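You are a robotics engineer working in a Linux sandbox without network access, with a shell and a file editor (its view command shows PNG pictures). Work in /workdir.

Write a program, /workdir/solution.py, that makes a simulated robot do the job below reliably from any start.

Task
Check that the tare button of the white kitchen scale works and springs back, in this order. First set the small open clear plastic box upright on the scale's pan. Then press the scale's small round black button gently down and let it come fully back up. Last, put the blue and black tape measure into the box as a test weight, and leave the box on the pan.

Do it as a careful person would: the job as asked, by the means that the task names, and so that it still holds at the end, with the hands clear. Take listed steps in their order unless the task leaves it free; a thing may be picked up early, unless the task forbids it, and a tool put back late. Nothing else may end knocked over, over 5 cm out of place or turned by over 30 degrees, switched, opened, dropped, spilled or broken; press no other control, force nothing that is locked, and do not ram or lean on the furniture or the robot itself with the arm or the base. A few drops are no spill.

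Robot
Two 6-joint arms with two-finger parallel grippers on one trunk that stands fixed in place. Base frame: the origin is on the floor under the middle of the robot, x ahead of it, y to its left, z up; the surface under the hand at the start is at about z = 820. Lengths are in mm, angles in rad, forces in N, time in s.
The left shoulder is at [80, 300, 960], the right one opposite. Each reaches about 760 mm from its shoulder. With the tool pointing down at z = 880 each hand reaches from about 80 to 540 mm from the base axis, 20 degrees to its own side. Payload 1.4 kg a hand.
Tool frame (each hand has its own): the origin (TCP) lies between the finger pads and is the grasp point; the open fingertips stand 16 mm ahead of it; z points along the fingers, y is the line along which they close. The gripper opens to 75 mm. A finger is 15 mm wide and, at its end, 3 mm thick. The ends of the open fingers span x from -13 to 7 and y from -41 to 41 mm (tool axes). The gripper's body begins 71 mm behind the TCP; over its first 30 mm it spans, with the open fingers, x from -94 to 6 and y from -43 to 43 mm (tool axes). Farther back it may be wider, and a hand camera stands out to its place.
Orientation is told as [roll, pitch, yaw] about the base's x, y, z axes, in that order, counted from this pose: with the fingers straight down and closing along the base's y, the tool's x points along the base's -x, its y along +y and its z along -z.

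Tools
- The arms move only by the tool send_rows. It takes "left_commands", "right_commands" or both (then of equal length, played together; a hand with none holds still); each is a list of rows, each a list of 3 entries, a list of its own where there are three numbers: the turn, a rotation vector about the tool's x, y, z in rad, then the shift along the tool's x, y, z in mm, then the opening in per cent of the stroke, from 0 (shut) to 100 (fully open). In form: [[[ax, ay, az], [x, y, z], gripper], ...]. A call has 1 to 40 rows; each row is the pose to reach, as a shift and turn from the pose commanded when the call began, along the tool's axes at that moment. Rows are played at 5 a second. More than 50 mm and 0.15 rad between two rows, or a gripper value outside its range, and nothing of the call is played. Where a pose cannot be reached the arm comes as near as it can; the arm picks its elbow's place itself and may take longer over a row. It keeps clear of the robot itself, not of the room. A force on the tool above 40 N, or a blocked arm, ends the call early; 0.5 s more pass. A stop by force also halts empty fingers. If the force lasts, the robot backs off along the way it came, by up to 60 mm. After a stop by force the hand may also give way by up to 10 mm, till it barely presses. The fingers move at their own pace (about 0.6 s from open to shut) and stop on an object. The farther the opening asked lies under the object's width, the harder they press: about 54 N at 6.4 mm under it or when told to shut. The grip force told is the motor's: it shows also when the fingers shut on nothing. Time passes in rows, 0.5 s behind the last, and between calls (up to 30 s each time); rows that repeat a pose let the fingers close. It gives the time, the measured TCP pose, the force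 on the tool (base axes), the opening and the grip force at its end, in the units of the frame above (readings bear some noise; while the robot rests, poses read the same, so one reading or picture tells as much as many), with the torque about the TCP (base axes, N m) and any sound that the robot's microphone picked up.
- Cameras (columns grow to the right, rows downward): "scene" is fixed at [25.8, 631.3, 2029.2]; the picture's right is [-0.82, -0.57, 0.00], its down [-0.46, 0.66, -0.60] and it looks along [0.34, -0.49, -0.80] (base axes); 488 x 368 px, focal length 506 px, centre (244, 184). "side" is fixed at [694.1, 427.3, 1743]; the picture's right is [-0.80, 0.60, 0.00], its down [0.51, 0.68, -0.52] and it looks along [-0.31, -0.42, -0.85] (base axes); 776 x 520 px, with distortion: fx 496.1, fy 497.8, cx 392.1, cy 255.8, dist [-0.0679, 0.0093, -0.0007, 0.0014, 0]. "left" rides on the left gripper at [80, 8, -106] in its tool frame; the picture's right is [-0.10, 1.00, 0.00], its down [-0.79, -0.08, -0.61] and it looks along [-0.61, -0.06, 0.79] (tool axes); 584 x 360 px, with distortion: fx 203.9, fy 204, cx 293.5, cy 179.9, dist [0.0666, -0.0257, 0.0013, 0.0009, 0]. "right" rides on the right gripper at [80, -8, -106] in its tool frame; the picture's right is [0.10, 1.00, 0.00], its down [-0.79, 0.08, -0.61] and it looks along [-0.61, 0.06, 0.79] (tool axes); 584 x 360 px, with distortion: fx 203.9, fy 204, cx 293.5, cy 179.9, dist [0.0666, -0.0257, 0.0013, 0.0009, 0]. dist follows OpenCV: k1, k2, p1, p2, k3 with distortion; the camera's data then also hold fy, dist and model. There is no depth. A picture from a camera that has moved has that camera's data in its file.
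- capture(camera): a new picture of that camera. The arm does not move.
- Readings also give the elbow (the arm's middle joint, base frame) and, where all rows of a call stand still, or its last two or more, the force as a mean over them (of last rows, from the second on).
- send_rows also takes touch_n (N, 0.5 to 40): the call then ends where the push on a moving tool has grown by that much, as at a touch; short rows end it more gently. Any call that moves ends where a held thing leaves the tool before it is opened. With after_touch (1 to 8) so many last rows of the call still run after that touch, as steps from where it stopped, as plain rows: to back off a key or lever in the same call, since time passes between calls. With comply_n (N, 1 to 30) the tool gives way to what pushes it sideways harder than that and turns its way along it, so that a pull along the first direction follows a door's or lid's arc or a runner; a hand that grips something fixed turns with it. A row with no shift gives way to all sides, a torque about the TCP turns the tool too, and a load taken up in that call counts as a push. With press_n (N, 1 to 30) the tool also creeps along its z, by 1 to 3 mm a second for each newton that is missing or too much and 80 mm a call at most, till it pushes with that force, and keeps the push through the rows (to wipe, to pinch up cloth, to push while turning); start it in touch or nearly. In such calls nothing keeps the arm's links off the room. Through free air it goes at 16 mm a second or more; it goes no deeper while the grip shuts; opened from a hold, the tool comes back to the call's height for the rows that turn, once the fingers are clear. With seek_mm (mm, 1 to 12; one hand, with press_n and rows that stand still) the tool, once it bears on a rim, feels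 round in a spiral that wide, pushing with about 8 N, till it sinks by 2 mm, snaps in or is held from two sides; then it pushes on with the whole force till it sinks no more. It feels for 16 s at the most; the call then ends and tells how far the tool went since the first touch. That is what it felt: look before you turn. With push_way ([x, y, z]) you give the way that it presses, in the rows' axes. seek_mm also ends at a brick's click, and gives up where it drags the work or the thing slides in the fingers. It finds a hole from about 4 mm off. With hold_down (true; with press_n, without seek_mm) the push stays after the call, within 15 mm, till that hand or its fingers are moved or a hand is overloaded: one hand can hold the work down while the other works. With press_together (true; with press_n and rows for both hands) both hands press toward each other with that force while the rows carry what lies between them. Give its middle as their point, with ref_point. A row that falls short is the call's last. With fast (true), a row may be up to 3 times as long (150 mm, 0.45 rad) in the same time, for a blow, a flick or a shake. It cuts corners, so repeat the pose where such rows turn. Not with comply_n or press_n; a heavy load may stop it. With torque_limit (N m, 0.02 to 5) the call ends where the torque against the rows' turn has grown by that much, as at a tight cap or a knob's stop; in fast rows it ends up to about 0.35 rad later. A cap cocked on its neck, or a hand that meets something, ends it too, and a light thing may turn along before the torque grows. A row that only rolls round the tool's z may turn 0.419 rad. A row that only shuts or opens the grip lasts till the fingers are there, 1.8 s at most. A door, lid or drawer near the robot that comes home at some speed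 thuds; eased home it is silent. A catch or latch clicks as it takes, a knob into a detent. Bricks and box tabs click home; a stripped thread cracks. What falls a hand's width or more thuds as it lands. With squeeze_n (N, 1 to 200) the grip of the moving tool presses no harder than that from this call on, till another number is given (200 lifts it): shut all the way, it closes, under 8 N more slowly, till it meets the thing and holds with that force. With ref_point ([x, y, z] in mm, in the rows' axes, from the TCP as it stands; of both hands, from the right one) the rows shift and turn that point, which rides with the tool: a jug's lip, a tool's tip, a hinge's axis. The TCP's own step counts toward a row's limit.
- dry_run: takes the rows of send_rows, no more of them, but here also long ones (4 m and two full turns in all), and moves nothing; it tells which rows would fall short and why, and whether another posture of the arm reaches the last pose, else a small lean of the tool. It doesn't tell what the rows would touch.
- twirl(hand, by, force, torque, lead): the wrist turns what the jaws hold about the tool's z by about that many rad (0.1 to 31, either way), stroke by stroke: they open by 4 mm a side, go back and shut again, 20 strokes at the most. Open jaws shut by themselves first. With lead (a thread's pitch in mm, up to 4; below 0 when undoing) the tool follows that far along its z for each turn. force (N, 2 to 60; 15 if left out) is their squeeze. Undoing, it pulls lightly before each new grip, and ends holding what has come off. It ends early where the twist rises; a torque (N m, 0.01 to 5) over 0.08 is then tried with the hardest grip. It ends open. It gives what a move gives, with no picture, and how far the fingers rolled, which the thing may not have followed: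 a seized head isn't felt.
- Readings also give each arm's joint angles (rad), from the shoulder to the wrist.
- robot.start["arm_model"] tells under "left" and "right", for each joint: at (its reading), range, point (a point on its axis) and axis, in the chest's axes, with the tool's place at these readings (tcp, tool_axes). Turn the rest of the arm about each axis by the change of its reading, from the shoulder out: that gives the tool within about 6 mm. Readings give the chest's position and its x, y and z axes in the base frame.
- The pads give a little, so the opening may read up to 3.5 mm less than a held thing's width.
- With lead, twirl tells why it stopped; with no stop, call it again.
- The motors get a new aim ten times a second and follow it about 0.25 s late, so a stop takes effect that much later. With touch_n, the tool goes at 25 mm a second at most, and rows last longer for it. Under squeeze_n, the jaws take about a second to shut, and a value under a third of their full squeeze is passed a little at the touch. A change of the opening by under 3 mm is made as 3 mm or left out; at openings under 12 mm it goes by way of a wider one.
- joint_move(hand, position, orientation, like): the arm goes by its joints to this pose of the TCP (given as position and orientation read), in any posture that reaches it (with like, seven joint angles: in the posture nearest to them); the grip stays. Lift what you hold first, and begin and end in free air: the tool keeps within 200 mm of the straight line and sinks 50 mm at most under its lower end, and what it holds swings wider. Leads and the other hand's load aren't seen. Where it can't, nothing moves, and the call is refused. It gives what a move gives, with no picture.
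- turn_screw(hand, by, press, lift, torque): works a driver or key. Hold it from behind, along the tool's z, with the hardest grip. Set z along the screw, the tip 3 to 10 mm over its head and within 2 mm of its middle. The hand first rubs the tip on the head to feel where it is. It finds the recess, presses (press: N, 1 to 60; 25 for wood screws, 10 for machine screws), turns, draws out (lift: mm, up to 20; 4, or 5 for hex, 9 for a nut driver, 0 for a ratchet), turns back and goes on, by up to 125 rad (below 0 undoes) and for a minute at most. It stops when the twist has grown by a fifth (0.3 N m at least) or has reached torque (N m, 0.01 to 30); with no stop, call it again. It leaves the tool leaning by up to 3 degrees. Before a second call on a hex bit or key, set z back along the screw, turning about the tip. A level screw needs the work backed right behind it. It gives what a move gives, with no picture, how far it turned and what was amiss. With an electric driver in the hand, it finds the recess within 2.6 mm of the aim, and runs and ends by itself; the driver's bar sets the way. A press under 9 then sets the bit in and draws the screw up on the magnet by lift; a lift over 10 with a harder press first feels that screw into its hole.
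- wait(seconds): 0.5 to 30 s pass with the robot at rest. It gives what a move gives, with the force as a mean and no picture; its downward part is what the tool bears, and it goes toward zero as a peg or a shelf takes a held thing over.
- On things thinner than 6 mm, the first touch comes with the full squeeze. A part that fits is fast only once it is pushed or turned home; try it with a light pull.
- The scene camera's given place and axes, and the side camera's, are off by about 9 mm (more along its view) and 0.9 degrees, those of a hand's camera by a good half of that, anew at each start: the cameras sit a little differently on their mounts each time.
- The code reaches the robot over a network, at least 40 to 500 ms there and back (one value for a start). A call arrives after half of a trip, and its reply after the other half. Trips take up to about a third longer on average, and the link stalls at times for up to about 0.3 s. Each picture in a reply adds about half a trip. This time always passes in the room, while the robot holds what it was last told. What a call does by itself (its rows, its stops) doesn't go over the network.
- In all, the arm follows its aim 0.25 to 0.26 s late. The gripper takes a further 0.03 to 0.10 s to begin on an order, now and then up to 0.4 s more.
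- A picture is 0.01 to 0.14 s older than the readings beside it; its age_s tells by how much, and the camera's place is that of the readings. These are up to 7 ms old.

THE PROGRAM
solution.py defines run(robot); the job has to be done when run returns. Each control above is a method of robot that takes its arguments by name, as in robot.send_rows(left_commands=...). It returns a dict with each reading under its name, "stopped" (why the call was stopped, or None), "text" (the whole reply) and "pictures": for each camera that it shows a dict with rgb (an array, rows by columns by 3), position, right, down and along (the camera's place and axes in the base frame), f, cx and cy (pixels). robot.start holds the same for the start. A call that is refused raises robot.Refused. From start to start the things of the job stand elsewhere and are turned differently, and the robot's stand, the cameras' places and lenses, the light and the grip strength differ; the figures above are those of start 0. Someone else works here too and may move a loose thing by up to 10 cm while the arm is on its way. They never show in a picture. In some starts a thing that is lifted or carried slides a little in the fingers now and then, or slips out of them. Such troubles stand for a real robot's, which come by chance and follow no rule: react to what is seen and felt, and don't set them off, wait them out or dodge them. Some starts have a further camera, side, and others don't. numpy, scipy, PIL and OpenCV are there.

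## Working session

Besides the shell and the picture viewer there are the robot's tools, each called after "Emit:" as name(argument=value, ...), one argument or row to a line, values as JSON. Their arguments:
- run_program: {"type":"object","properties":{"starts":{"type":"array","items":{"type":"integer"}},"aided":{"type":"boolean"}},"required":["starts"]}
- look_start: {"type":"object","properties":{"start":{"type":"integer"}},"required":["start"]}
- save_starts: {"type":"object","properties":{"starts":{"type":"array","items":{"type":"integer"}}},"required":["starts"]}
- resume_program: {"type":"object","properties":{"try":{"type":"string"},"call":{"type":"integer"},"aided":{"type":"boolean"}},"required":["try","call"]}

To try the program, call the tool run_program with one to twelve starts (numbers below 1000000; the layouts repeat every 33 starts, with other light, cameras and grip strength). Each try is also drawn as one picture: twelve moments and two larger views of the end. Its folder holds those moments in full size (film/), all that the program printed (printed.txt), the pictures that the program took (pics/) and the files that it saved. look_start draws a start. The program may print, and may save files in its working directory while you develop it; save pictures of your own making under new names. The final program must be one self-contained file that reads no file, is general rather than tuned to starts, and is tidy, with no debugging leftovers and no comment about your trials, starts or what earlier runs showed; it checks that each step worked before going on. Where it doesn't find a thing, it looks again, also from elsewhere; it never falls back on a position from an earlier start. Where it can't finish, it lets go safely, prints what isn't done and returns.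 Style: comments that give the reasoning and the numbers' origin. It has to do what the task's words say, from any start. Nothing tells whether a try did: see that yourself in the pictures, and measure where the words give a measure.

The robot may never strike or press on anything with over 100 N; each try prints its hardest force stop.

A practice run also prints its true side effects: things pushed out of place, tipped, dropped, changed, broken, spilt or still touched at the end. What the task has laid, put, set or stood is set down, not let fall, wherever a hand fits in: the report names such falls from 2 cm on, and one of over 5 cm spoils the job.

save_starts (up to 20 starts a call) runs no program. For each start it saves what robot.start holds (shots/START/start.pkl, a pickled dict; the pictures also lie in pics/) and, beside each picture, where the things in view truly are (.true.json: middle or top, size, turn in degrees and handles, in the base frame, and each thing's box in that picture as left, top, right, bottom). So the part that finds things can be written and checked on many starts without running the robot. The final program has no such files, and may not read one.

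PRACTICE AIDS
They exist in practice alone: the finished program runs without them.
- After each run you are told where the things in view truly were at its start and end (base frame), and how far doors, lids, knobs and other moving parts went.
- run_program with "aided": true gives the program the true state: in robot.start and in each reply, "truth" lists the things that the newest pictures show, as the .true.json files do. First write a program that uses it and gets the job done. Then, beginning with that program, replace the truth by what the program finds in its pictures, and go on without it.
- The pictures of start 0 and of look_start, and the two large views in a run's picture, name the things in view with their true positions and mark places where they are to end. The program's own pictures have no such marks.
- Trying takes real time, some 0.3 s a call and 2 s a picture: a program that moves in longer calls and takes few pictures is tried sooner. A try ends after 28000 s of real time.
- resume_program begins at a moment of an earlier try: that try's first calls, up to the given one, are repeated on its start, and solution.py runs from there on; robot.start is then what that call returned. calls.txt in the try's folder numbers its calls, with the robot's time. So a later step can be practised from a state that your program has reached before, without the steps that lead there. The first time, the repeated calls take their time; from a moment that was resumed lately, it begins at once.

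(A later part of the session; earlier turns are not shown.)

```bash
cd /workdir/dev && cat build.sh && wc -l parts/*.py
```

```text
#!/bin/sh
cd /workdir/dev
cat parts/*.py > sol.py
if [ "$1" != "none" ]; then cp sol.py ../solution.py; for f in "$@"; do cat $f >> ../solution.py; done; fi
  177 parts/10_base.py
  218 parts/20_shapes.py
  175 parts/30_scale.py
   92 parts/40_things.py
  221 parts/45_seeing.py
  242 parts/50_plans.py
  152 parts/60_rig.py
   55 parts/65_load.py
  321 parts/70_job.py
 1653 total
```

```bash
cd /workdir/dev && cat parts/10_base.py parts/20_shapes.py
```

```text
"""Checks the tare button of a kitchen scale: box onto the pan, button pressed, tape measure into the box.

The hands are first calibrated on pictures of the scale. From then on the
program looks at what stands where, does what is due next, and looks again, so
a thing that was moved or has slipped is just one more state to go on from.

Lengths are in mm, angles in rad and forces in N.
"""
import collections
import contextlib
import itertools

import cv2
import numpy as np
from scipy.optimize import least_squares
from scipy.spatial.transform import Rotation

HANDS = ("left", "right")
TABLE = 820.0                      # height of the work top, from the task
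STROKE = 75.0                      # opening of a gripper at 100 per cent
UP = np.array([0.0, 0.0, 1.0])
DOWN = np.diag([-1.0, 1.0, -1.0])  # tool axes at roll = pitch = yaw = 0
deg = np.radians


class Setback(Exception):
    """This attempt at a step has failed; the text says how."""


class GiveUp(Exception):
    """The job cannot be finished; the text says why."""


# ---------------------------------------------------------------- poses
# A pose is a 4 x 4 matrix in mm. Most helpers take whole arrays of them, so
# that thousands of candidates can be judged at once.

def turn(axis, angle):
    """Turn about axis 0, 1 or 2."""
    angle = np.asarray(angle, float)
    i, j = (axis + 1) % 3, (axis + 2) % 3
    T = np.tile(np.eye(4), angle.shape + (1, 1))
    T[..., i, i] = T[..., j, j] = np.cos(angle)
    T[..., j, i] = np.sin(angle)
    T[..., i, j] = -np.sin(angle)
    return T


def shift(x, y, z):
    p = np.stack(np.broadcast_arrays(x, y, z), -1)
    T = np.tile(np.eye(4), p.shape[:-1] + (1, 1))
    T[..., :3, 3] = p
    return T


def pose(R, p):
    T = np.eye(4)
    T[:3, :3], T[:3, 3] = R, p
    return T


def nudge(x):
    """Pose of six numbers: a shift, then a rotation vector."""
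    return pose(Rotation.from_rotvec(x[3:]).as_matrix(), x[:3])


def six(T):
    """Inverse of nudge."""
    return np.concatenate([T[..., :3, 3], Rotation.from_matrix(T[..., :3, :3]).as_rotvec()], -1)


def inv(T):
    return np.linalg.inv(T)


def apply(T, points):
    return points @ np.swapaxes(T[..., :3, :3], -1, -2) + T[..., None, :3, 3]


def placed(x, y, z, yaw):
    return shift(x, y, z) @ turn(2, yaw)


def yaw_of(T):
    return np.arctan2(T[..., 1, 0], T[..., 0, 0])


def lean_of(T):
    """Angle between a pose's z axis and the vertical."""
    return np.arccos(np.clip(T[..., 2, 2], -1, 1))


def apart(A, B):
    return np.linalg.norm(A[..., :3, 3] - B[..., :3, 3], axis=-1)


def wrap(angle, period=2 * np.pi):
    return (angle + period / 2) % period - period / 2


def pointing(tilt, side=0.0):
    """Tool turned from straight down: tips ahead (+x) by tilt, then sideways."""
    return turn(0, side) @ turn(1, -np.asarray(tilt)) @ pose(DOWN, 0)


def grid(*axes):
    """Every combination of the given values, as one flat array for each axis."""
    return [a.ravel() for a in np.meshgrid(*axes, indexing="ij")]


def between(A, B, share):
    """Poses on the straight way from A to B."""
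    step = six(inv(A) @ B)
    return np.array([A @ nudge(step * s) for s in share])


# ---------------------------------------------------------------- arms
# Link lengths and joint ranges are those of robot.start["arm_model"], brought
# to the upright zero posture. The left arm mirrors the right one.

SIDE = {"left": -1, "right": 1}
UPPER_ARM, FOREARM, FOREARM_BEND = 264.0, np.hypot(245, 60), np.arctan2(60, 245)
WRIST_LINK = 74.0
WRIST_TO_TCP = np.array([44.0, 0.0, 166.3])
JOINT_LOW = np.array([-2.58, -1.53, 0.04, -1.53, 0.04, -2.05])
JOINT_HIGH = np.array([3.01, 2.05, 3.05, 1.53, 3.10, 2.05])


def shoulder(hand):
    """Where the arm's upright first axis passes the shoulder's height."""
    return np.array([60.0, -300.0 * SIDE[hand], 960.0])


def chain(hand, q):
    """Frames of shoulder, elbow, forearm's end, wrist and tool at joint angles q."""
    s = SIDE[hand]
    top = shift(*shoulder(hand)) @ turn(2, s * q[..., 0]) @ shift(20.0, 0, 0)
    elbow = top @ turn(1, q[..., 1]) @ shift(0, 0, UPPER_ARM)
    fore = elbow @ turn(1, q[..., 2]) @ shift(-60.0, 0, 245.0)
    wrist = fore @ turn(1, q[..., 3]) @ shift(0, 0, WRIST_LINK)
    tool = wrist @ turn(0, s * (q[..., 4] - np.pi / 2)) @ turn(2, s * q[..., 5]) @ shift(*WRIST_TO_TCP)
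    return top, elbow, fore, wrist, tool


def forward(hand, q):
    return chain(hand, q)[-1]


def inverse(hand, T):
    """Joint angles (elbow up) for tool poses. Beyond reach the elbow comes out straight."""
    s = SIDE[hand]
    wrist = T[..., :3, 3] - T[..., :3, :3] @ WRIST_TO_TCP - shoulder(hand)
    swing = np.arctan2(wrist[..., 1], wrist[..., 0])
    M = turn(2, -swing) @ T
    pitch = np.arctan2(M[..., 0, 2], M[..., 2, 2]) % (2 * np.pi)
    out = np.hypot(wrist[..., 0], wrist[..., 1]) - 20 - WRIST_LINK * np.sin(pitch)
    up = wrist[..., 2] - WRIST_LINK * np.cos(pitch)
    bend = np.arccos(np.clip((out ** 2 + up ** 2 - UPPER_ARM ** 2 - FOREARM ** 2)
                             / (2 * UPPER_ARM * FOREARM), -1, 1))
    q2 = np.arctan2(out, up) - np.arctan2(FOREARM * np.sin(bend), UPPER_ARM + FOREARM * np.cos(bend))
    q3 = bend + FOREARM_BEND
    return np.stack([s * swing, q2, q3, pitch - q2 - q3,
                     np.pi / 2 - s * np.arcsin(np.clip(M[..., 1, 2], -1, 1)),
                     s * np.arctan2(M[..., 1, 0], M[..., 1, 1])], -1)


def joint_room(q):
    """Least angle left to a joint's end or to a stretched elbow; below 0 is out of reach."""
    room = np.minimum(q - JOINT_LOW, JOINT_HIGH - q).min(-1)
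    return np.minimum(room, q[..., 2] - FOREARM_BEND - 0.2)


def read_pose(reply, hand):
    R = Rotation.from_euler("xyz", reply[hand + "_orientation"]).as_matrix() @ DOWN
    return pose(R, reply[hand + "_position"])


# ---------------------------------------------------------------- shapes
# Each thing has its own frame, with the origin under its middle on the surface
# that it stands on and x along its long side.

def outline(a, b, radius, step):
    """Points and outward normals round a rounded rectangle of half sides a and b."""
    points, normals = [], []
    for k, corner in enumerate([(1, 1), (-1, 1), (-1, -1), (1, -1)]):
        count = int(radius * np.pi / 2 / step + 0.5)
        for share in (np.arange(count) + 0.5) / max(count, 1):
            n = np.array([np.cos((k + share) * np.pi / 2), np.sin((k + share) * np.pi / 2)])
            points.append(np.multiply(corner, [a - radius, b - radius]) + radius * n)
            normals.append(n)
        n = np.array([(0, 1), (-1, 0), (0, -1), (1, 0)][k], float)
        half = (a, b)[k % 2] - radius
        count = int(2 * half / step + 0.5)
        for share in (np.arange(count) + 0.5) / max(count, 1):
            points.append(n * [a, b] + np.array([-n[1], n[0]]) * half * (2 * share - 1))
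            normals.append(n)
    return np.array(points), np.array(normals)


def ring(a, b, radius, z, step, middle=(0, 0)):
    """A level outline as rows of point and outward normal."""
    points, normals = outline(a, b, radius, step)
    return np.c_[points + middle, np.full(len(points), z), normals, np.zeros(len(points))]


def tubes(centres, along, radius, out, span):
    """Short pieces of a rounded edge, once for each side that can stand out in a picture.

    The surface is there within the angle span of the direction out.
    """
    out = out / np.linalg.norm(out, axis=-1, keepdims=True)
    columns = [*np.transpose(centres), *np.transpose(along), radius, *np.transpose(out), np.cos(span)]
    rows = np.column_stack(np.broadcast_arrays(*columns))
    return np.vstack([rows, rows * [1, 1, 1, -1, -1, -1, 1, 1, 1, 1, 1]])


def block(xs, ys, zs):
    return np.array(list(itertools.product(xs, ys, zs)), float)


# A finger is a wedge: its edge on the camera's side is straight, the other
# slants by 42 degrees. Rows: tool z, from x, to x, thickness. The end is as
# the task gives it; the rest is measured from the hand cameras' pictures.
FINGER = [(16, -6, 7, 3), (8, -13, 7, 5), (0, -20, 7, 8), (-10, -29, 7, 12), (-20, -38, 7, 15),
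          (-31, -48, 7, 19), (-42, -58, 7, 22), (-60, -90, 8, 23), (-71, -90, 8, 23)]
BODY = block((-94, -60, -25, 8), (-45, 0, 45), (-58, -101))
WRIST = block((-76, -12), (-32, 32), (-101, -150, -200))
STALK = np.vstack([block((15, 45), (-10, 10), (-105, -120)), block((70, 102), (-22, 22), (-98, -130))])


def finger(sign, opening):
    return np.array([(x, sign * (opening / 2 + y), z) for z, x0, x1, thick in FINGER
                     for x in (x0, (x0 + x1) / 2, x1) for y in (0, thick)], float)


def hand_points(opening):
    return np.vstack([finger(1, opening), finger(-1, opening), BODY, WRIST, STALK])


def arm_parts(hand, q, opening):
    """The arm as convex clouds in the base frame; the first three are what its own camera sees."""
    frames = chain(hand, q)
    parts = [apply(frames[-1], p) for p in (finger(1, opening), finger(-1, opening), BODY, WRIST, STALK)]
    # The links are some 80 mm thick; the wrist's motor stands out 110 mm ahead.
    link = np.vstack([45 * np.eye(3), -45 * np.eye(3), block((-26, 26), (-26, 26), (-26, 26))])
    parts += [np.vstack([apply(a, link), apply(b, link)]) for a, b in zip(frames[:3], frames[1:4])]
    return parts + [apply(frames[3], block((-110, 0), (-35, 35), (-45, 35)))]


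# ---------------------------------------------------------------- pictures

class View:
    """A picture with its camera's pose T (x right, y down, z along the view)."""

    def __init__(self, name, picture):
        self.name = name
        self.rgb = np.asarray(picture["rgb"])
        self.grey = cv2.cvtColor(self.rgb, cv2.COLOR_RGB2GRAY).astype(np.float32)
        axes = np.array([picture["right"], picture["down"], picture["along"]], float).T
        self.given = self.T = pose(Rotation.from_matrix(axes).as_matrix(), picture["position"])
        self.focal = (picture["f"], picture.get("fy") or picture["f"])
        self.centre = (picture["cx"], picture["cy"])
        self.dist = np.zeros(5) if picture.get("dist") is None else np.array(picture["dist"], float)
        self.free = np.ones_like(self.grey)
        self.joints = self.opening = None
        self.cache = {}

    def pixels(self, local):
        """Pixels of points given in the camera's frame; those behind it land far outside."""
        z = np.maximum(local[..., 2], 1e-3)
        x, y = local[..., 0] / z, local[..., 1] / z
        k1, k2, p1, p2, k3 = self.dist
        r2 = np.minimum(x * x + y * y, 3.5)  # beyond the picture's corner the polynomial folds back
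        radial = 1 + r2 * (k1 + r2 * (k2 + r2 * k3))
        u = x * radial + 2 * p1 * x * y + p2 * (r2 + 2 * np.minimum(x * x, r2))
        v = y * radial + 2 * p2 * x * y + p1 * (r2 + 2 * np.minimum(y * y, r2))
        return np.clip(np.stack([u, v], -1) * self.focal + self.centre, -5000, 5000)

    def project(self, points):
        return self.pixels(apply(inv(self.T), points))

    def cover(self, parts, margin):
        """Mask of the convex clouds' outlines, grown by margin pixels."""
        mask = np.zeros(self.grey.shape, np.uint8)
        for part in parts:
            local = apply(inv(self.T), part)
            local = local[local[:, 2] > 15]
            if len(local) > 2:
                cv2.fillConvexPoly(mask, cv2.convexHull(self.pixels(local).round().astype(np.int32)), 1)
        return cv2.dilate(mask, cv2.getStructuringElement(cv2.MORPH_ELLIPSE, (2 * margin + 1,) * 2))

    def hide(self, parts, margin):
        """Marks what the clouds cover, and the picture's border, as telling nothing."""
        self.free = 1 - self.cover(parts, margin).astype(np.float32)
        self.free[:2] = self.free[-2:] = self.free[:, :2] = self.free[:, -2:] = 0
        self.cache.clear()

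    def slope(self, blur):
        """Gradient of the grey picture per pixel, and 0 where the robot is in the way."""
        if blur not in self.cache:
            soft = cv2.GaussianBlur(self.grey, (0, 0), blur)
            self.cache[blur] = np.dstack([cv2.Sobel(soft, -1, *d) / 8 * self.free for d in ((1, 0), (0, 1))])
        return self.cache[blur]

    def edges(self, to_camera, model):
        """Pixels and outward unit normals in the picture of a ring model's rows."""
        points, out = model[:, :3], model[:, 3:6]
        at = self.pixels(apply(to_camera, points))
        along = self.pixels(apply(to_camera, points + np.cross(UP, out))) - at
        normal = along[..., ::-1] * [1, -1] / (np.linalg.norm(along, axis=-1, keepdims=True) + 1e-9)
        outward = self.pixels(apply(to_camera, points + out)) - at
        return at, normal * np.sign((outward * normal).sum(-1, keepdims=True))

    def contour(self, T, model):
        """Pixels, outward normals and weights of the outline of a tube model at poses T."""
        to_camera = inv(self.T) @ T
        centre, along, radius, out, least = np.split(model, [3, 6, 7, 10], axis=1)
        across = np.cross(along, centre - inv(to_camera)[..., None, :3, 3])
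        size = np.linalg.norm(across, axis=-1, keepdims=True) + 1e-9
        across /= size
        near = radius * np.linalg.norm(along, axis=-1, keepdims=True) / size  # radius over distance
        points = centre + across * radius / np.sqrt(np.maximum(1 - near ** 2, 0.3))
        at = self.pixels(apply(to_camera, points))
        run = 10 * (self.pixels(apply(to_camera, points + along / 10)) - at)
        length = np.linalg.norm(run, axis=-1) + 1e-9
        weight = np.clip(1 + 10 * ((across * out).sum(-1) - least[:, 0]), 0, 1) * np.sqrt(np.minimum(length, 30))
        return at, run[..., ::-1] * [1, -1] / length[..., None], weight / (weight.sum(-1, keepdims=True) + 1e-9)


def sample(image, at):
    """Interpolated values at pixels of any shape; 0 outside the picture."""
    flat = at.reshape(-1, 2).astype(np.float32)
    rows = np.zeros((-(-len(flat) // 512) * 512, 2), np.float32)  # OpenCV wants a map with short sides
    rows[:len(flat)] = flat
    values = cv2.remap(image, rows.reshape(-1, 512, 2), None, cv2.INTER_LINEAR, borderValue=0)
    return values.reshape((-1,) + image.shape[2:])[:len(flat)].reshape(at.shape[:-1] + image.shape[2:])


def sweep(views, model, respond, area, step, yaws, base=TABLE):
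    """The best standing poses of a ring model within area (x0, x1, y0, y1).

    respond(view, pixels, normals) tells how well an edge of the model's kind is
    seen there. It is worked out once for each height and direction on a level
    grid, so that every pose costs only a sum of shifted copies.
    """
    pad = int(np.linalg.norm(model[:, :2], axis=1).max() / step) + 2
    xs = np.arange(area[0] - pad * step, area[1] + pad * step, step)
    ys = np.arange(area[2] - pad * step, area[3] + pad * step, step)
    X, Y = np.meshgrid(xs, ys, indexing="ij")
    ways = 24
    layers = {z: np.zeros((ways,) + X.shape, np.float32) for z in set(model[:, 2])}
    for view, (z, layer) in itertools.product(views, layers.items()):
        points = np.dstack([X, Y, np.full_like(X, base + z)])
        at = view.project(points)
        du, dv = (view.project(points + d) - at for d in np.eye(3)[:2])
        for k in range(ways):
            along = dv * np.cos(2 * np.pi * k / ways) - du * np.sin(2 * np.pi * k / ways)
            normal = along[..., ::-1] * [-1, 1] / (np.linalg.norm(along, axis=-1, keepdims=True) + 1e-9)
            layer[k] += cv2.dilate(respond(view, at, normal).astype(np.float32), np.ones((2, 2)))
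    nx, ny = len(xs) - 2 * pad, len(ys) - 2 * pad
    score = np.zeros((len(yaws), nx, ny), np.float32)
    for total, yaw in zip(score, yaws):
        cells = np.ceil(apply(turn(2, yaw), model[:, :3])[:, :2] / step).astype(int) + pad
        way = np.round((np.arctan2(model[:, 4], model[:, 3]) + yaw) * ways / 2 / np.pi).astype(int) % ways
        for (i, j), k, z in zip(cells, way, model[:, 2]):
            total += layers[z][k, i:i + nx, j:j + ny]
    best, found = score.max(0), []
    for _ in range(5):
        i, j = np.unravel_index(best.argmax(), best.shape)
        found.append(placed(xs[i + pad], ys[j + pad], base, yaws[score[:, i, j].argmax()]))
        best[max(i - 4, 0):i + 5, max(j - 4, 0):j + 5] = -np.inf
    return found


def climb(score, T, spread, rounds=10, tries=160):
    """The best pose near T, which is thought to be off by about spread in its six numbers.

    Each round draws its tries like the best eighth of the round before, so the
    search follows the narrow valleys that a single picture leaves.
    """
    rng = np.random.default_rng(0)
    spread = np.array(spread, float)
    share = np.log((tries // 8 + 0.5) / np.arange(1, tries // 8 + 1))
    share /= share.sum()
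    mean, best, scatter = np.zeros(6), np.zeros(6), 1.4 * np.eye(6)
    for _ in range(rounds):
        x = np.vstack([mean, best, rng.multivariate_normal(mean, scatter, tries)])
        moves = shift(*(x * spread)[:, :3].T)
        moves[:, :3, :3] = Rotation.from_rotvec((x * spread)[:, 3:]).as_matrix()
        elite = x[np.argsort(0.01 * (x ** 2 * (spread > 0)).sum(1) - score(T @ moves))[:len(share)]]
        scatter = 0.8 * ((elite - mean).T * share) @ (elite - mean) + 0.1 * scatter
        mean, best = share @ elite, elite[0]
    return T @ nudge(best * spread)
```

```bash
cd /workdir/dev && cat parts/30_scale.py parts/40_things.py
```

```text
# ---------------------------------------------------------------- the scale
# Measured from level views of the scale: a white top of 220 x 170 with a
# bevelled edge, the display and the 18 mm button at its near (-x) end, and the
# pan, 140 x 146, behind them.

SCALE_HALF = (110.0, 85.0, 21.0)
PAN = np.array([18.0, 0.0, 18.0])
BUTTON = np.array([-86.0, -55.0, 21.0])  # middle of its top
DISPLAY = np.array([-86.0, 0.0, 18.0])
SCALE_RIM = ring(*SCALE_HALF, 16.8, 6)
BUTTON_RIM = ring(8.7, 8.7, 8.7, 19.7, 4, BUTTON[:2])
DISPLAY_RIM = ring(12, 30, 0, DISPLAY[2], 5, DISPLAY[:2])
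WORK_AREA = (330, 830, -600, 600)  # what the hands can get at on the top


def scale_edges(eye):
    """Edges of the scale seen from eye; their normals point to the brighter side."""
    top, button = SCALE_RIM.copy(), BUTTON_RIM.copy()
    # On the sides that face the camera, the outline is the foot of the white
    # side band, and the foot of the button.
    for rim, foot in ((top, 13.5), (button, 18.0)):
        rim[((eye - rim[:, :3]) * rim[:, 3:]).sum(1) > 0, 2] = foot
    top[:, 3:] *= -1
    return np.vstack([top, button, DISPLAY_RIM])


def brighter(view, at, normal, blur=1.5):
    """How clearly the picture gets brighter along the normal, up to 1."""
    slope = sample(view.slope(blur), at)
    across = (slope * normal).sum(-1)
    along = np.abs((slope * normal[..., ::-1] * [1, -1]).sum(-1))
    return np.clip((across - along) / 4, -0.3, 1)


def fit_to_scale(view, camera, window=8):
    """Fits the camera's pose in the scale's frame to the scale's edges, from a guess.

    Gives the pose, its covariance and the share of all edge points that agree,
    or None if the scale is not there.
    """
    soft, guess = cv2.GaussianBlur(view.grey, (0, 0), 0.7), camera
    for reach in [w for w in (12, 8, 5, 3, 2, 2) if w <= window]:
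        model = scale_edges(camera[:3, 3])
        at, normal = view.edges(inv(camera), model)
        offsets = np.arange(-reach - 0.5, reach + 0.6, 0.25)
        line = at[:, None] + offsets[:, None] * normal[:, None]
        profile = sample(soft, line)
        rise = (profile[:, 4:] - profile[:, :-4]) * (sample(view.free, line[:, 2:-2]) > 0.99)
        peak = rise.argmax(1)
        ok = (rise.max(1) > 3) & (peak > 0) & (peak < rise.shape[1] - 1) & (sample(view.free, at) > 0.99)
        if ok.sum() < 40:
            return None
        seen, normal, points = (at + offsets[2:-2][peak, None] * normal)[ok], normal[ok], model[ok, :3]

        def misfit(x):
            now = camera @ nudge(x)
            return np.r_[((view.pixels(apply(inv(now), points)) - seen) * normal).sum(1),
                         six(inv(guess) @ now) / [40, 40, 40, 0.1, 0.1, 0.1]]

        result = least_squares(misfit, np.zeros(6), loss="cauchy", f_scale=max(0.4, reach / 4),
                               x_scale=[1, 1, 1, 0.003, 0.003, 0.003], max_nfev=12)
        camera = camera @ nudge(result.x)
    agree = np.zeros(len(model), bool)
    agree[ok] = np.abs(result.fun[:-6]) < 0.8
    visible = sample(view.free, at) > 0.99
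    marks = np.arange(len(model)) >= len(SCALE_RIM)
    # Any white oblong has the outline; button and display tell that it is the scale, and which way round.
    if agree.sum() < 0.7 * visible.sum() or agree[marks].sum() < max(10, 0.4 * visible[marks].sum()):
        return None
    return camera, np.linalg.inv(result.jac.T @ result.jac) * 0.3 ** 2, agree.mean()


def best_fit(fits):
    return max((f for f in fits if f), key=lambda f: f[2], default=None)


def search_scale(view, area=WORK_AREA):
    """The fit of a camera to the scale, wherever that stands."""
    model = scale_edges(np.array([0, 0, 1000]))[::2]
    model[:, 2] = 17
    guesses = sweep([view], model, brighter, area, 4, deg(np.arange(0, 360, 5)))
    return best_fit(fit_to_scale(view, inv(S) @ view.T, 5) for S in guesses[:3])


def match_scale(view, scale, doubt):
    """The fit of a camera to the scale, when the camera's direction may be off by doubt."""
    camera = inv(scale) @ view.T
    steps = np.linspace(-doubt, doubt, 2 * int(doubt / deg(0.6)) + 1)
    a, b, c = grid(steps, steps, np.array([-0.5, 0, 0.5]) * doubt)
    cameras = camera @ turn(0, a) @ turn(1, b) @ turn(2, c)
    score = brighter(view, *view.edges(inv(cameras), scale_edges(camera[:3, 3])[::2]), blur=2.5).sum(1)
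    fits = []
    for _ in range(3):
        k = score.argmax()
        fits.append(fit_to_scale(view, cameras[k], 12))
        score[np.hypot(a - a[k], b - b[k]) < deg(1.5)] = -np.inf
    return best_fit(fits)


def standing_scale(view, fit):
    """The scale's pose on the top by one fit, which tells its direction better than its distance."""
    seen, eye = view.T @ inv(fit[0]), view.T[:3, 3]
    ray = seen[:3, 3] - eye
    return placed(*(eye + ray * (TABLE - eye[2]) / ray[2]), yaw_of(seen))


def shows_zero(view, camera):
    """Whether the display has one digit only: "0 g" is 30 mm wide, and each further digit adds 11."""
    across = np.arange(-27, 27, 0.5)
    strip = block(DISPLAY[0] + np.arange(-3, 4), across, DISPLAY[2:]).reshape(7, -1, 3)
    grey = sample(view.grey, view.pixels(apply(inv(camera), strip))).min(0)
    ink = across[grey < (grey.min() + np.percentile(grey, 80)) / 2]
    return len(ink) > 0 and 22 < np.ptp(ink) < 36


# ---------------------------------------------------------------- calibration
# The hands truly lie some degrees from where they are read. One offset for each
# joint and a shift of the hand's camera on its mount explain that to about a
# millimetre, so these are fitted to pictures of the scale, whose shape is known.

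JOINT_DOUBT = deg([1.2, 1.5, 1.5, 2.0, 2.5, 3.0])
HAND_CAMERA_DOUBT = np.array([5, 5, 9, *deg([0.4] * 3)])    # the task's figures
FIXED_CAMERA_DOUBT = np.array([9, 9, 15, *deg([0.8] * 3)])
PLAY = np.array([1.2, 1.2, 1.2, *deg([0.25] * 3)])          # backlash: differs from pose to pose


class Calibration:
    def __init__(self, nominal):
        """nominal: each camera's given pose, in its tool's frame if it rides on a hand."""
        self.nominal = nominal
        self.error = {name: np.zeros(12 if name in HANDS else 6) for name in nominal}
        self.scales = []  # one pose for each place at which the scale has stood
        self.fits = []

    def offsets(self, hand):
        return self.error[hand][6:]

    def mount(self, name):
        return self.nominal[name] @ nudge(self.error[name][:6])

    def camera(self, view):
        if view.name not in HANDS:
            return self.mount(view.name)
        return forward(view.name, view.joints + self.offsets(view.name)) @ self.mount(view.name)

    def views(self, name):
        return [view for view, *_ in self.fits if view.name == name]

    def add(self, view, fit, moved=False):
        camera, covariance, _ = fit
        if view.name in HANDS:
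            covariance = covariance + np.diag(PLAY ** 2)
        if moved or not self.scales:
            self.scales.append(view.T @ inv(camera))
        self.fits.append((view, len(self.scales) - 1, inv(camera), inv(np.linalg.cholesky(covariance))))
        self.solve()

    def solve(self):
        names = list(self.error)
        doubt = np.concatenate([np.r_[HAND_CAMERA_DOUBT, JOINT_DOUBT] if n in HANDS else FIXED_CAMERA_DOUBT
                                for n in names])
        cuts = np.cumsum([len(self.error[n]) for n in names])[:-1]

        def misfit(x):
            errors, places = x[:len(doubt)], x[len(doubt):].reshape(-1, 3)
            self.error = dict(zip(names, np.split(errors * doubt, cuts)))
            self.scales = [placed(a, b, TABLE, yaw / 100) for a, b, yaw in places]
            return np.concatenate([weight @ six(back @ inv(self.scales[k]) @ self.camera(view))
                                   for view, k, back, weight in self.fits] + [errors])

        start = np.concatenate([np.concatenate(list(self.error.values())) / doubt]
                               + [[*S[:2, 3], 100 * yaw_of(S)] for S in self.scales])
        misfit(least_squares(misfit, start, loss="soft_l1", f_scale=2.5, max_nfev=25).x)


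# ---------------------------------------------------------------- box and tape measure
# Measured from level views. The box is 162 x 90 x 61 over its rim and tapers to
# a floor of 136 x 68. The tape measure is a D, 69 long and 67 high, and 35
# thick over the blue disc on each face.

BOX_HEIGHT = 61.0
BOX_FLOOR = 4.0
BOX_TOP, BOX_FOOT = np.array([78.5, 42.5, 20.0]), np.array([68.0, 34.0, 14.0])  # half sides, corner radius
TAPE_RADIUS, TAPE_HALF = 34.0, 17.5
TAPE_HUB = np.array([0.0, 0.0, 33.0])


def box_wall(z):
    """Half sides and corner radius of the wall at a height."""
    share = np.clip(np.asarray(z) / BOX_HEIGHT, 0, 1)
    return [foot + (top - foot) * share for foot, top in zip(BOX_FOOT, BOX_TOP)]


def tape_profile(count):
    angles = np.linspace(0, np.pi, count)
    arc = np.c_[np.cos(angles), np.sin(angles)] * TAPE_RADIUS + TAPE_HUB[::2]
    return np.vstack([arc, block((-TAPE_RADIUS, TAPE_RADIUS), (0, 16), [0])[:, :2]])


POINTS = {"box": np.vstack([ring(*box_wall(z), z, 15)[:, :3] for z in (0, 20, 40, BOX_HEIGHT)]),
          "tape": np.array([(x, y, z) for x, z in tape_profile(9) for y in (-TAPE_HALF, TAPE_HALF)]),
          "scale": np.vstack([ring(*SCALE_HALF, z, 30)[:, :3] for z in (0, PAN[2])])}
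MIDDLE = {"box": np.array([0, 0, BOX_HEIGHT / 2]), "tape": TAPE_HUB, "scale": PAN * [0, 0, 1]}


def middle(thing, T):
    return apply(T, MIDDLE[thing][None])[..., 0, :]


def rounded(x, y, a, b, radius):
    """Signed distance to a rounded rectangle."""
    dx, dy = np.abs(x) - a + radius, np.abs(y) - b + radius
    return np.hypot(np.maximum(dx, 0), np.maximum(dy, 0)) + np.minimum(np.maximum(dx, dy), 0) - radius


def gap(thing, T, points):
    """Signed distance from points to a thing at pose T."""
    x, y, z = np.moveaxis(apply(inv(T), points), -1, 0)
    if thing == "scale":
        beside, beyond = rounded(x, y, *SCALE_HALF), z - PAN[2]
    elif thing == "box":
        beside, beyond = np.abs(rounded(x, y, *box_wall(z))) - 2, z - BOX_HEIGHT
    else:
        beside, beyond = np.maximum(np.hypot(x, np.maximum(z - TAPE_HUB[2], 0)) - TAPE_RADIUS, -z), np.abs(y) - TAPE_HALF
    return np.hypot(np.maximum(beside, 0), np.maximum(beyond, 0)) + np.minimum(np.maximum(beside, beyond), 0)


def clearance(points, things):
    """Least distance from each cloud of points to the table and the things."""
    gaps = [gap(thing, T, points) for thing, T in things.items()]
    return np.min(gaps + [points[..., 2] - TABLE], axis=0).min(-1)


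def resting(thing, T, height):
    """The poses T, raised or lowered until the thing touches a level surface."""
    return shift(0, 0, height - apply(T, POINTS[thing])[..., 2].min(-1)) @ T


def ground(points, things):
    """Height of what a thing would rest on at these points: the table, the scale or the box's floor."""
    x, y, _ = np.moveaxis(apply(inv(things["scale"]), points), -1, 0)
    height = np.where(rounded(x, y, *SCALE_HALF) < 0, TABLE + PAN[2], TABLE)
    if "box" in things:
        x, y, _ = np.moveaxis(apply(inv(things["box"]), points), -1, 0)
        height = np.where(rounded(x, y, *BOX_TOP) < 0, things["box"][2, 3] + BOX_FLOOR, height)
    return height


def landed(thing, T, things):
    """How a thing that is lowered at pose T comes to rest: level, or leaning on the scale's edge."""
    a, b = grid(*[deg(np.arange(-18, 19, 3))] * 2)
    at = shift(*middle(thing, T))
    poses = at @ turn(0, a) @ turn(1, b) @ inv(at) @ T
    points = apply(poses, POINTS[thing])
    rise = (ground(points, others(things, thing)) - points[..., 2]).max(-1)
    return shift(0, 0, rise.min()) @ poses[rise.argmin()]


def in_box(tape, box):
    x, y, z = apply(inv(box), middle("tape", tape)[None])[0]
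    return rounded(x, y, *BOX_FOOT) < 0 and z < BOX_HEIGHT


def others(things, thing):
    return {name: T for name, T in things.items() if name != thing}
```

```bash
cd /workdir/dev && cat parts/45_seeing.py
```

```text
# ---------------------------------------------------------------- finding them
# Both are matched by their outlines. The clear box is brighter than the top and
# darker than the scale, so only the direction of its faint edges counts. The
# tape measure, black or blue, is darker in red than what lies behind it.

def box_outline():
    """The rim's bead, 5.6 thick, the rounded edge of the floor, and the walls' four corners."""
    rim, foot = ring(*BOX_TOP, BOX_HEIGHT - 2.8, 10), ring(*BOX_FOOT - 3, 3.5, 10)
    parts = [tubes(rim[:, :3], 10 * np.cross(UP, rim[:, 3:]), 2.8, rim[:, 3:], np.pi),
             tubes(foot[:, :3], 10 * np.cross(UP, foot[:, 3:]), 3.5, foot[:, 3:] - UP, deg(50))]
    z = np.linspace(7, 50, 6)
    a, b, radius = box_wall(z)
    for x, y in itertools.product((-1, 1), repeat=2):
        axis = np.c_[x * (a - radius), y * (b - radius), z]
        parts.append(tubes(axis, axis[1] - axis[0], radius + 0.5, np.array([x, y, -0.2]), deg(45)))
    return np.vstack(parts)


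def tape_outline():
    """The edges of both faces, rounded by 5 mm, the round top, and the foot's two ends."""
    radius, across, rows = TAPE_RADIUS - 4.5, np.array([0.0, 1.0, 0.0]), []
    for corner, side in ((radius, 1), (0.1, -1)):  # round above the hub, square below it
        edge = ring(radius, radius, corner, 0, 7)[:, [0, 2, 1, 3, 5, 4]]
        rows.append(edge[side * edge[:, 2] > 0])
    points, normals = np.split(np.vstack(rows), 2, axis=1)
    # Toward the foot the case grows 4 mm longer, and thinner away from the discs.
    points[:, 0] *= 1 + 0.06 * (-points[:, 2] / radius).clip(0)
    half = TAPE_HALF - 5 - 0.12 * (np.linalg.norm(points, axis=1, keepdims=True) - radius)
    steps = (-10, -3.5, 3.5, 10)
    parts = [tubes(block([0], steps, TAPE_HUB[2:]), 7 * across, radius + 5, UP, deg(90))]
    for s in (-1, 1):
        parts += [tubes(TAPE_HUB + points + s * half * across, 7 * np.cross(across, normals), 5, normals + s * across, deg(45)),
                  tubes(block([s * (radius + 2)], steps, [4]), 7 * across, 5, np.array([s, 0, -1]), deg(45))]
    return np.vstack(parts)


def lined_up(view, at, normal):
    """From about -1 to 1: whether the edges at these pixels lie square to the normals."""
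    if "lines" not in view.cache:
        u, v = np.moveaxis(view.slope(1.3), -1, 0)
        tensor = cv2.GaussianBlur(np.dstack([u * u - v * v, 2 * u * v, u * u + v * v]), (0, 0), 1.0)
        grain = 3 * np.percentile(tensor[..., 2][view.free > 0], 30) + 0.05
        view.cache["lines"] = tensor[..., :2] * (view.free / (strength(tensor[..., 2]) + grain))[..., None]
    lines, u, v = sample(view.cache["lines"], at), normal[..., 0], normal[..., 1]
    return lines[..., 0] * (u * u - v * v) + lines[..., 1] * 2 * u * v


def dark_inside(view, at, normal):
    """From about -1 to 1: whether red rises along the normals, by some per cent a pixel or more."""
    if "red" not in view.cache:
        red = cv2.GaussianBlur(np.log(view.rgb[..., 0] + np.float32(15)), (0, 0), 2.0)
        slope = np.dstack([cv2.Sobel(red, -1, *d) / 8 * view.free for d in ((1, 0), (0, 1))])
        view.cache["red"] = slope / np.sqrt(strength((slope ** 2).sum(-1)) + 0.02 ** 2)[..., None]
    across = (sample(view.cache["red"], at) * normal).sum(-1)
    return across * np.abs(across)


def strength(energy):
    """What an edge is measured against: mostly itself, but its surroundings too, so that its crest stands out."""
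    return 0.7 * energy + 0.3 * cv2.GaussianBlur(energy, (0, 0), 4.0)


LOOKS = {"box": (box_outline(), lined_up), "tape": (tape_outline(), dark_inside)}
CHANCE = 0.25                       # the match that clutter reaches now and then
SURE = {"box": 0.46, "tape": 0.65}  # between that and the things' own match


def agreement(thing, views, T):
    """The mean match of the outline at poses T, up to 1; drawn toward chance where little of it is in view."""
    if T.ndim == 3 and len(T) > 200:  # a few at a time, to spare memory
        return np.concatenate([agreement(thing, views, part) for part in np.array_split(T, len(T) // 100)])
    model, respond = LOOKS[thing]
    match = shown = 0
    for view in views:
        at, normal, weight = view.contour(T, model)
        match += (respond(view, at, normal) * weight).sum(-1)
        shown += (sample(view.free, at) * weight).sum(-1)
    return (match + 0.4 * CHANCE) / (shown + 0.4)


def refine(thing, views, T, spread, pivot=None):
    """The best pose near T. spread is that of the six numbers of the pivot, by default level at the thing's middle."""
    pivot = shift(*middle(thing, T)) if pivot is None else pivot
    rest = inv(pivot) @ T
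    return climb(lambda P: agreement(thing, views, P @ rest), pivot, spread) @ rest


BOX_RINGS = np.vstack([ring(*BOX_TOP + 1.5, BOX_HEIGHT - 2.5, 7), ring(*BOX_FOOT + 1.5, 2, 11)])


def box_guesses(views, area, things):
    def respond(view, at, normal):
        return lined_up(view, at, normal) - 0.4 * sample(view.free, at)

    return [T for base in (TABLE, TABLE + PAN[2])
            for T in sweep(views, BOX_RINGS, respond, area, 4, deg(np.arange(0, 180, 5)), base)[:3]]


def tape_colours(view):
    """For each pixel: dark in red, blue, and in view."""
    if "colours" not in view.cache:
        rgb = cv2.GaussianBlur(view.rgb.astype(np.float32), (0, 0), 0.8)
        # The top around the scale gives the picture's brightness and colour cast.
        at = view.project(block(np.arange(460, 760, 10), np.arange(-450, 450, 10), [TABLE]))
        top = sample(rgb, at)[sample(view.free, at) > 0.99]
        red, _, blue = np.moveaxis(rgb / (np.median(top if len(top) > 20 else rgb.reshape(-1, 3), axis=0) + 1), -1, 0)
        tint = np.clip(((blue - red) / (blue + red + 0.15) - 0.08) / 0.15, 0, 1)
        dark = np.maximum(np.clip((0.85 - red) / 0.25, 0, 1), tint)
        view.cache["colours"] = np.dstack([dark, tint, np.ones_like(dark)]) * view.free[..., None]
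    return view.cache["colours"]


LYING = turn(0, np.pi / 2) @ shift(*-TAPE_HUB)
# Five groups: standing, and lying with the foot to each of four sides.
TAPE_STANCES = [resting("tape", poses, 0) for poses in [turn(2, deg(np.arange(0, 180, 15)))]
                + np.split(turn(2, deg(np.arange(0, 360, 18))) @ LYING, 4)]


def tape_guesses(views, area, things):
    """The best of each group of stances, at places that are dark, with some blue, and light all round."""
    x, y = grid(np.arange(area[0], area[1], 5.0), np.arange(area[2], area[3], 5.0))
    base = ground(np.c_[x, y, 0 * x], others(things, "tape"))
    circle = ring(1, 1, 1, 0, 0.4)[:, :3]
    rank = shown = 0
    for view in views:
        hubs = apply(inv(view.T), np.c_[x, y, base + 26])
        core, round_it = (sample(tape_colours(view), view.pixels(hubs[:, None] + radius * circle)) for radius in (26, 48))
        rank = rank + (core[..., 0].mean(1) + 0.3 * core[..., 1].max(1) - 0.8 * core[..., 1].mean(1) ** 2
                       - round_it[..., 0].sum(1) / (round_it[..., 2].sum(1) + 0.1)) * core[..., 2].mean(1)
        shown = shown + core[..., 2].mean(1)
    rank = rank / (shown + 0.5)
    found = []
    for _ in range(4):
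        k = rank.argmax()
        near = np.hypot(x - x[k], y - y[k])
        found += best_stances(views, shift(x, y, base)[near < 20])
        rank[near < 30] = -np.inf
    return found


def best_stances(views, places):
    return [best_of("tape", views, (places[:, None] @ stances).reshape(-1, 4, 4))[0] for stances in TAPE_STANCES]


GUESSES = {"box": box_guesses, "tape": tape_guesses}
LEVEL = [5, 5, 0, 0, 0, 0.1]  # how far off a guess at a level thing may be


def best_of(thing, views, poses):
    """The poses, the best match first."""
    poses = np.array(poses)
    return poses[np.argsort(-agreement(thing, views, poses))]


def locate(thing, views, area, things):
    """Poses of a thing that rests level within area (x0, x1, y0, y1), the best match first."""
    guesses = best_of(thing, views, GUESSES[thing](views, area, things))
    return best_of(thing, views, [refine(thing, views, T, LEVEL) for T in guesses[:5]])


ANY_WAY = shift(0, 0, np.zeros(600))
ANY_WAY[:, :3, :3] = Rotation.random(len(ANY_WAY), random_state=0).as_matrix()


def black_foot(views, T):
    """From 0 to 1: whether both corners of the tape measure's foot are black. Its blue slider juts out like one."""
    corners = apply(T, block((-30, 30), (-12, 12), [5]))
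    dark, blue, shown = np.moveaxis([sample(tape_colours(view), view.project(corners)) for view in views], -1, 0)
    return (dark - blue + 1 - shown).reshape(len(views), 2, 2).max(2).mean()


def examine(thing, views, T, things):
    """The pose of a thing that close pictures show at about T: level, unless it has fallen and leans on something."""
    things, hub = others(things, thing), middle(thing, T)
    starts = [T, landed(thing, T, things)]
    if thing == "tape":  # being nearly round, it is found at its place sooner than the right way round
        x, y = grid(*(c + np.arange(-12, 13, 3) for c in hub[:2]))
        places = shift(x, y, ground(np.c_[x, y, 0 * x], things))
        T = max([T] + [refine(thing, views, S, LEVEL) for S in best_stances(views, places)],
                key=lambda S: agreement(thing, views, S) + 0.3 * black_foot(views, S))
        starts += list(best_of(thing, views, places[len(x) // 2] @ shift(*TAPE_HUB) @ ANY_WAY @ shift(*-TAPE_HUB))[:4])
    askew = best_of(thing, views, [refine(thing, views, S, [6, 6, 6, 0.15, 0.15, 0.15]) for S in starts])[0]
    askew = refine(thing, views, askew, [2, 2, 2, 0.05, 0.05, 0.05])
    leans = min(gap(name, S, apply(askew, POINTS[thing])).min() for name, S in things.items()) < 6
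    if leans and agreement(thing, views, askew) > agreement(thing, views, T) + 0.1:
        return askew if askew[2, 1] > 0 else askew @ turn(2, np.pi)  # the same shape, with its y side up
    return T


def recognised(thing, views, T, things):
    """Whether two close pictures show the thing at pose T."""
    if thing == "box":
        return agreement(thing, views, T) > SURE[thing]
    inside = [tape_colours(view)[view.cover([apply(T, POINTS[thing])], 0) > 0] for view in views]
    _, blue, shown = np.vstack(inside).sum(0)
    veiled = 0.1 * in_box(T, things["box"])  # seen through, the box's walls are milky
    # Other dark things are all black or all blue.
    return 0.02 * shown < blue < 0.6 * shown and agreement(thing, views, T) > SURE[thing] - veiled


def shifted(thing, views, T):
    """Whether the thing matches clearly better somewhere within 110 mm than at pose T."""
    spread = [4, 4, 2.5, 0.012, 0.012, 0.05]  # what the calibration leaves
    x, y = grid(*[np.arange(-104.0, 105, 4)] * 2)
    x, y = (a[np.abs(np.hypot(x, y) - 65) < 45] for a in (x, y))
    poses = shift(x, y, 0) @ T
    rank = agreement(thing, views, poses)
    here = refine(thing, views, T, spread)
    for _ in range(3):
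        k = rank.argmax()
        there = refine(thing, views, poses[k], spread)
        if apart(there, here) > 15 and agreement(thing, views, there) > agreement(thing, views, here) + 0.05:
            return True
        rank[np.hypot(x - x[k], y - y[k]) < 15] = -np.inf
    return agreement(thing, views, here) < CHANCE + 0.05


def around(T, reach):
    return T[0, 3] - reach, T[0, 3] + reach, T[1, 3] - reach, T[1, 3] + reach
```

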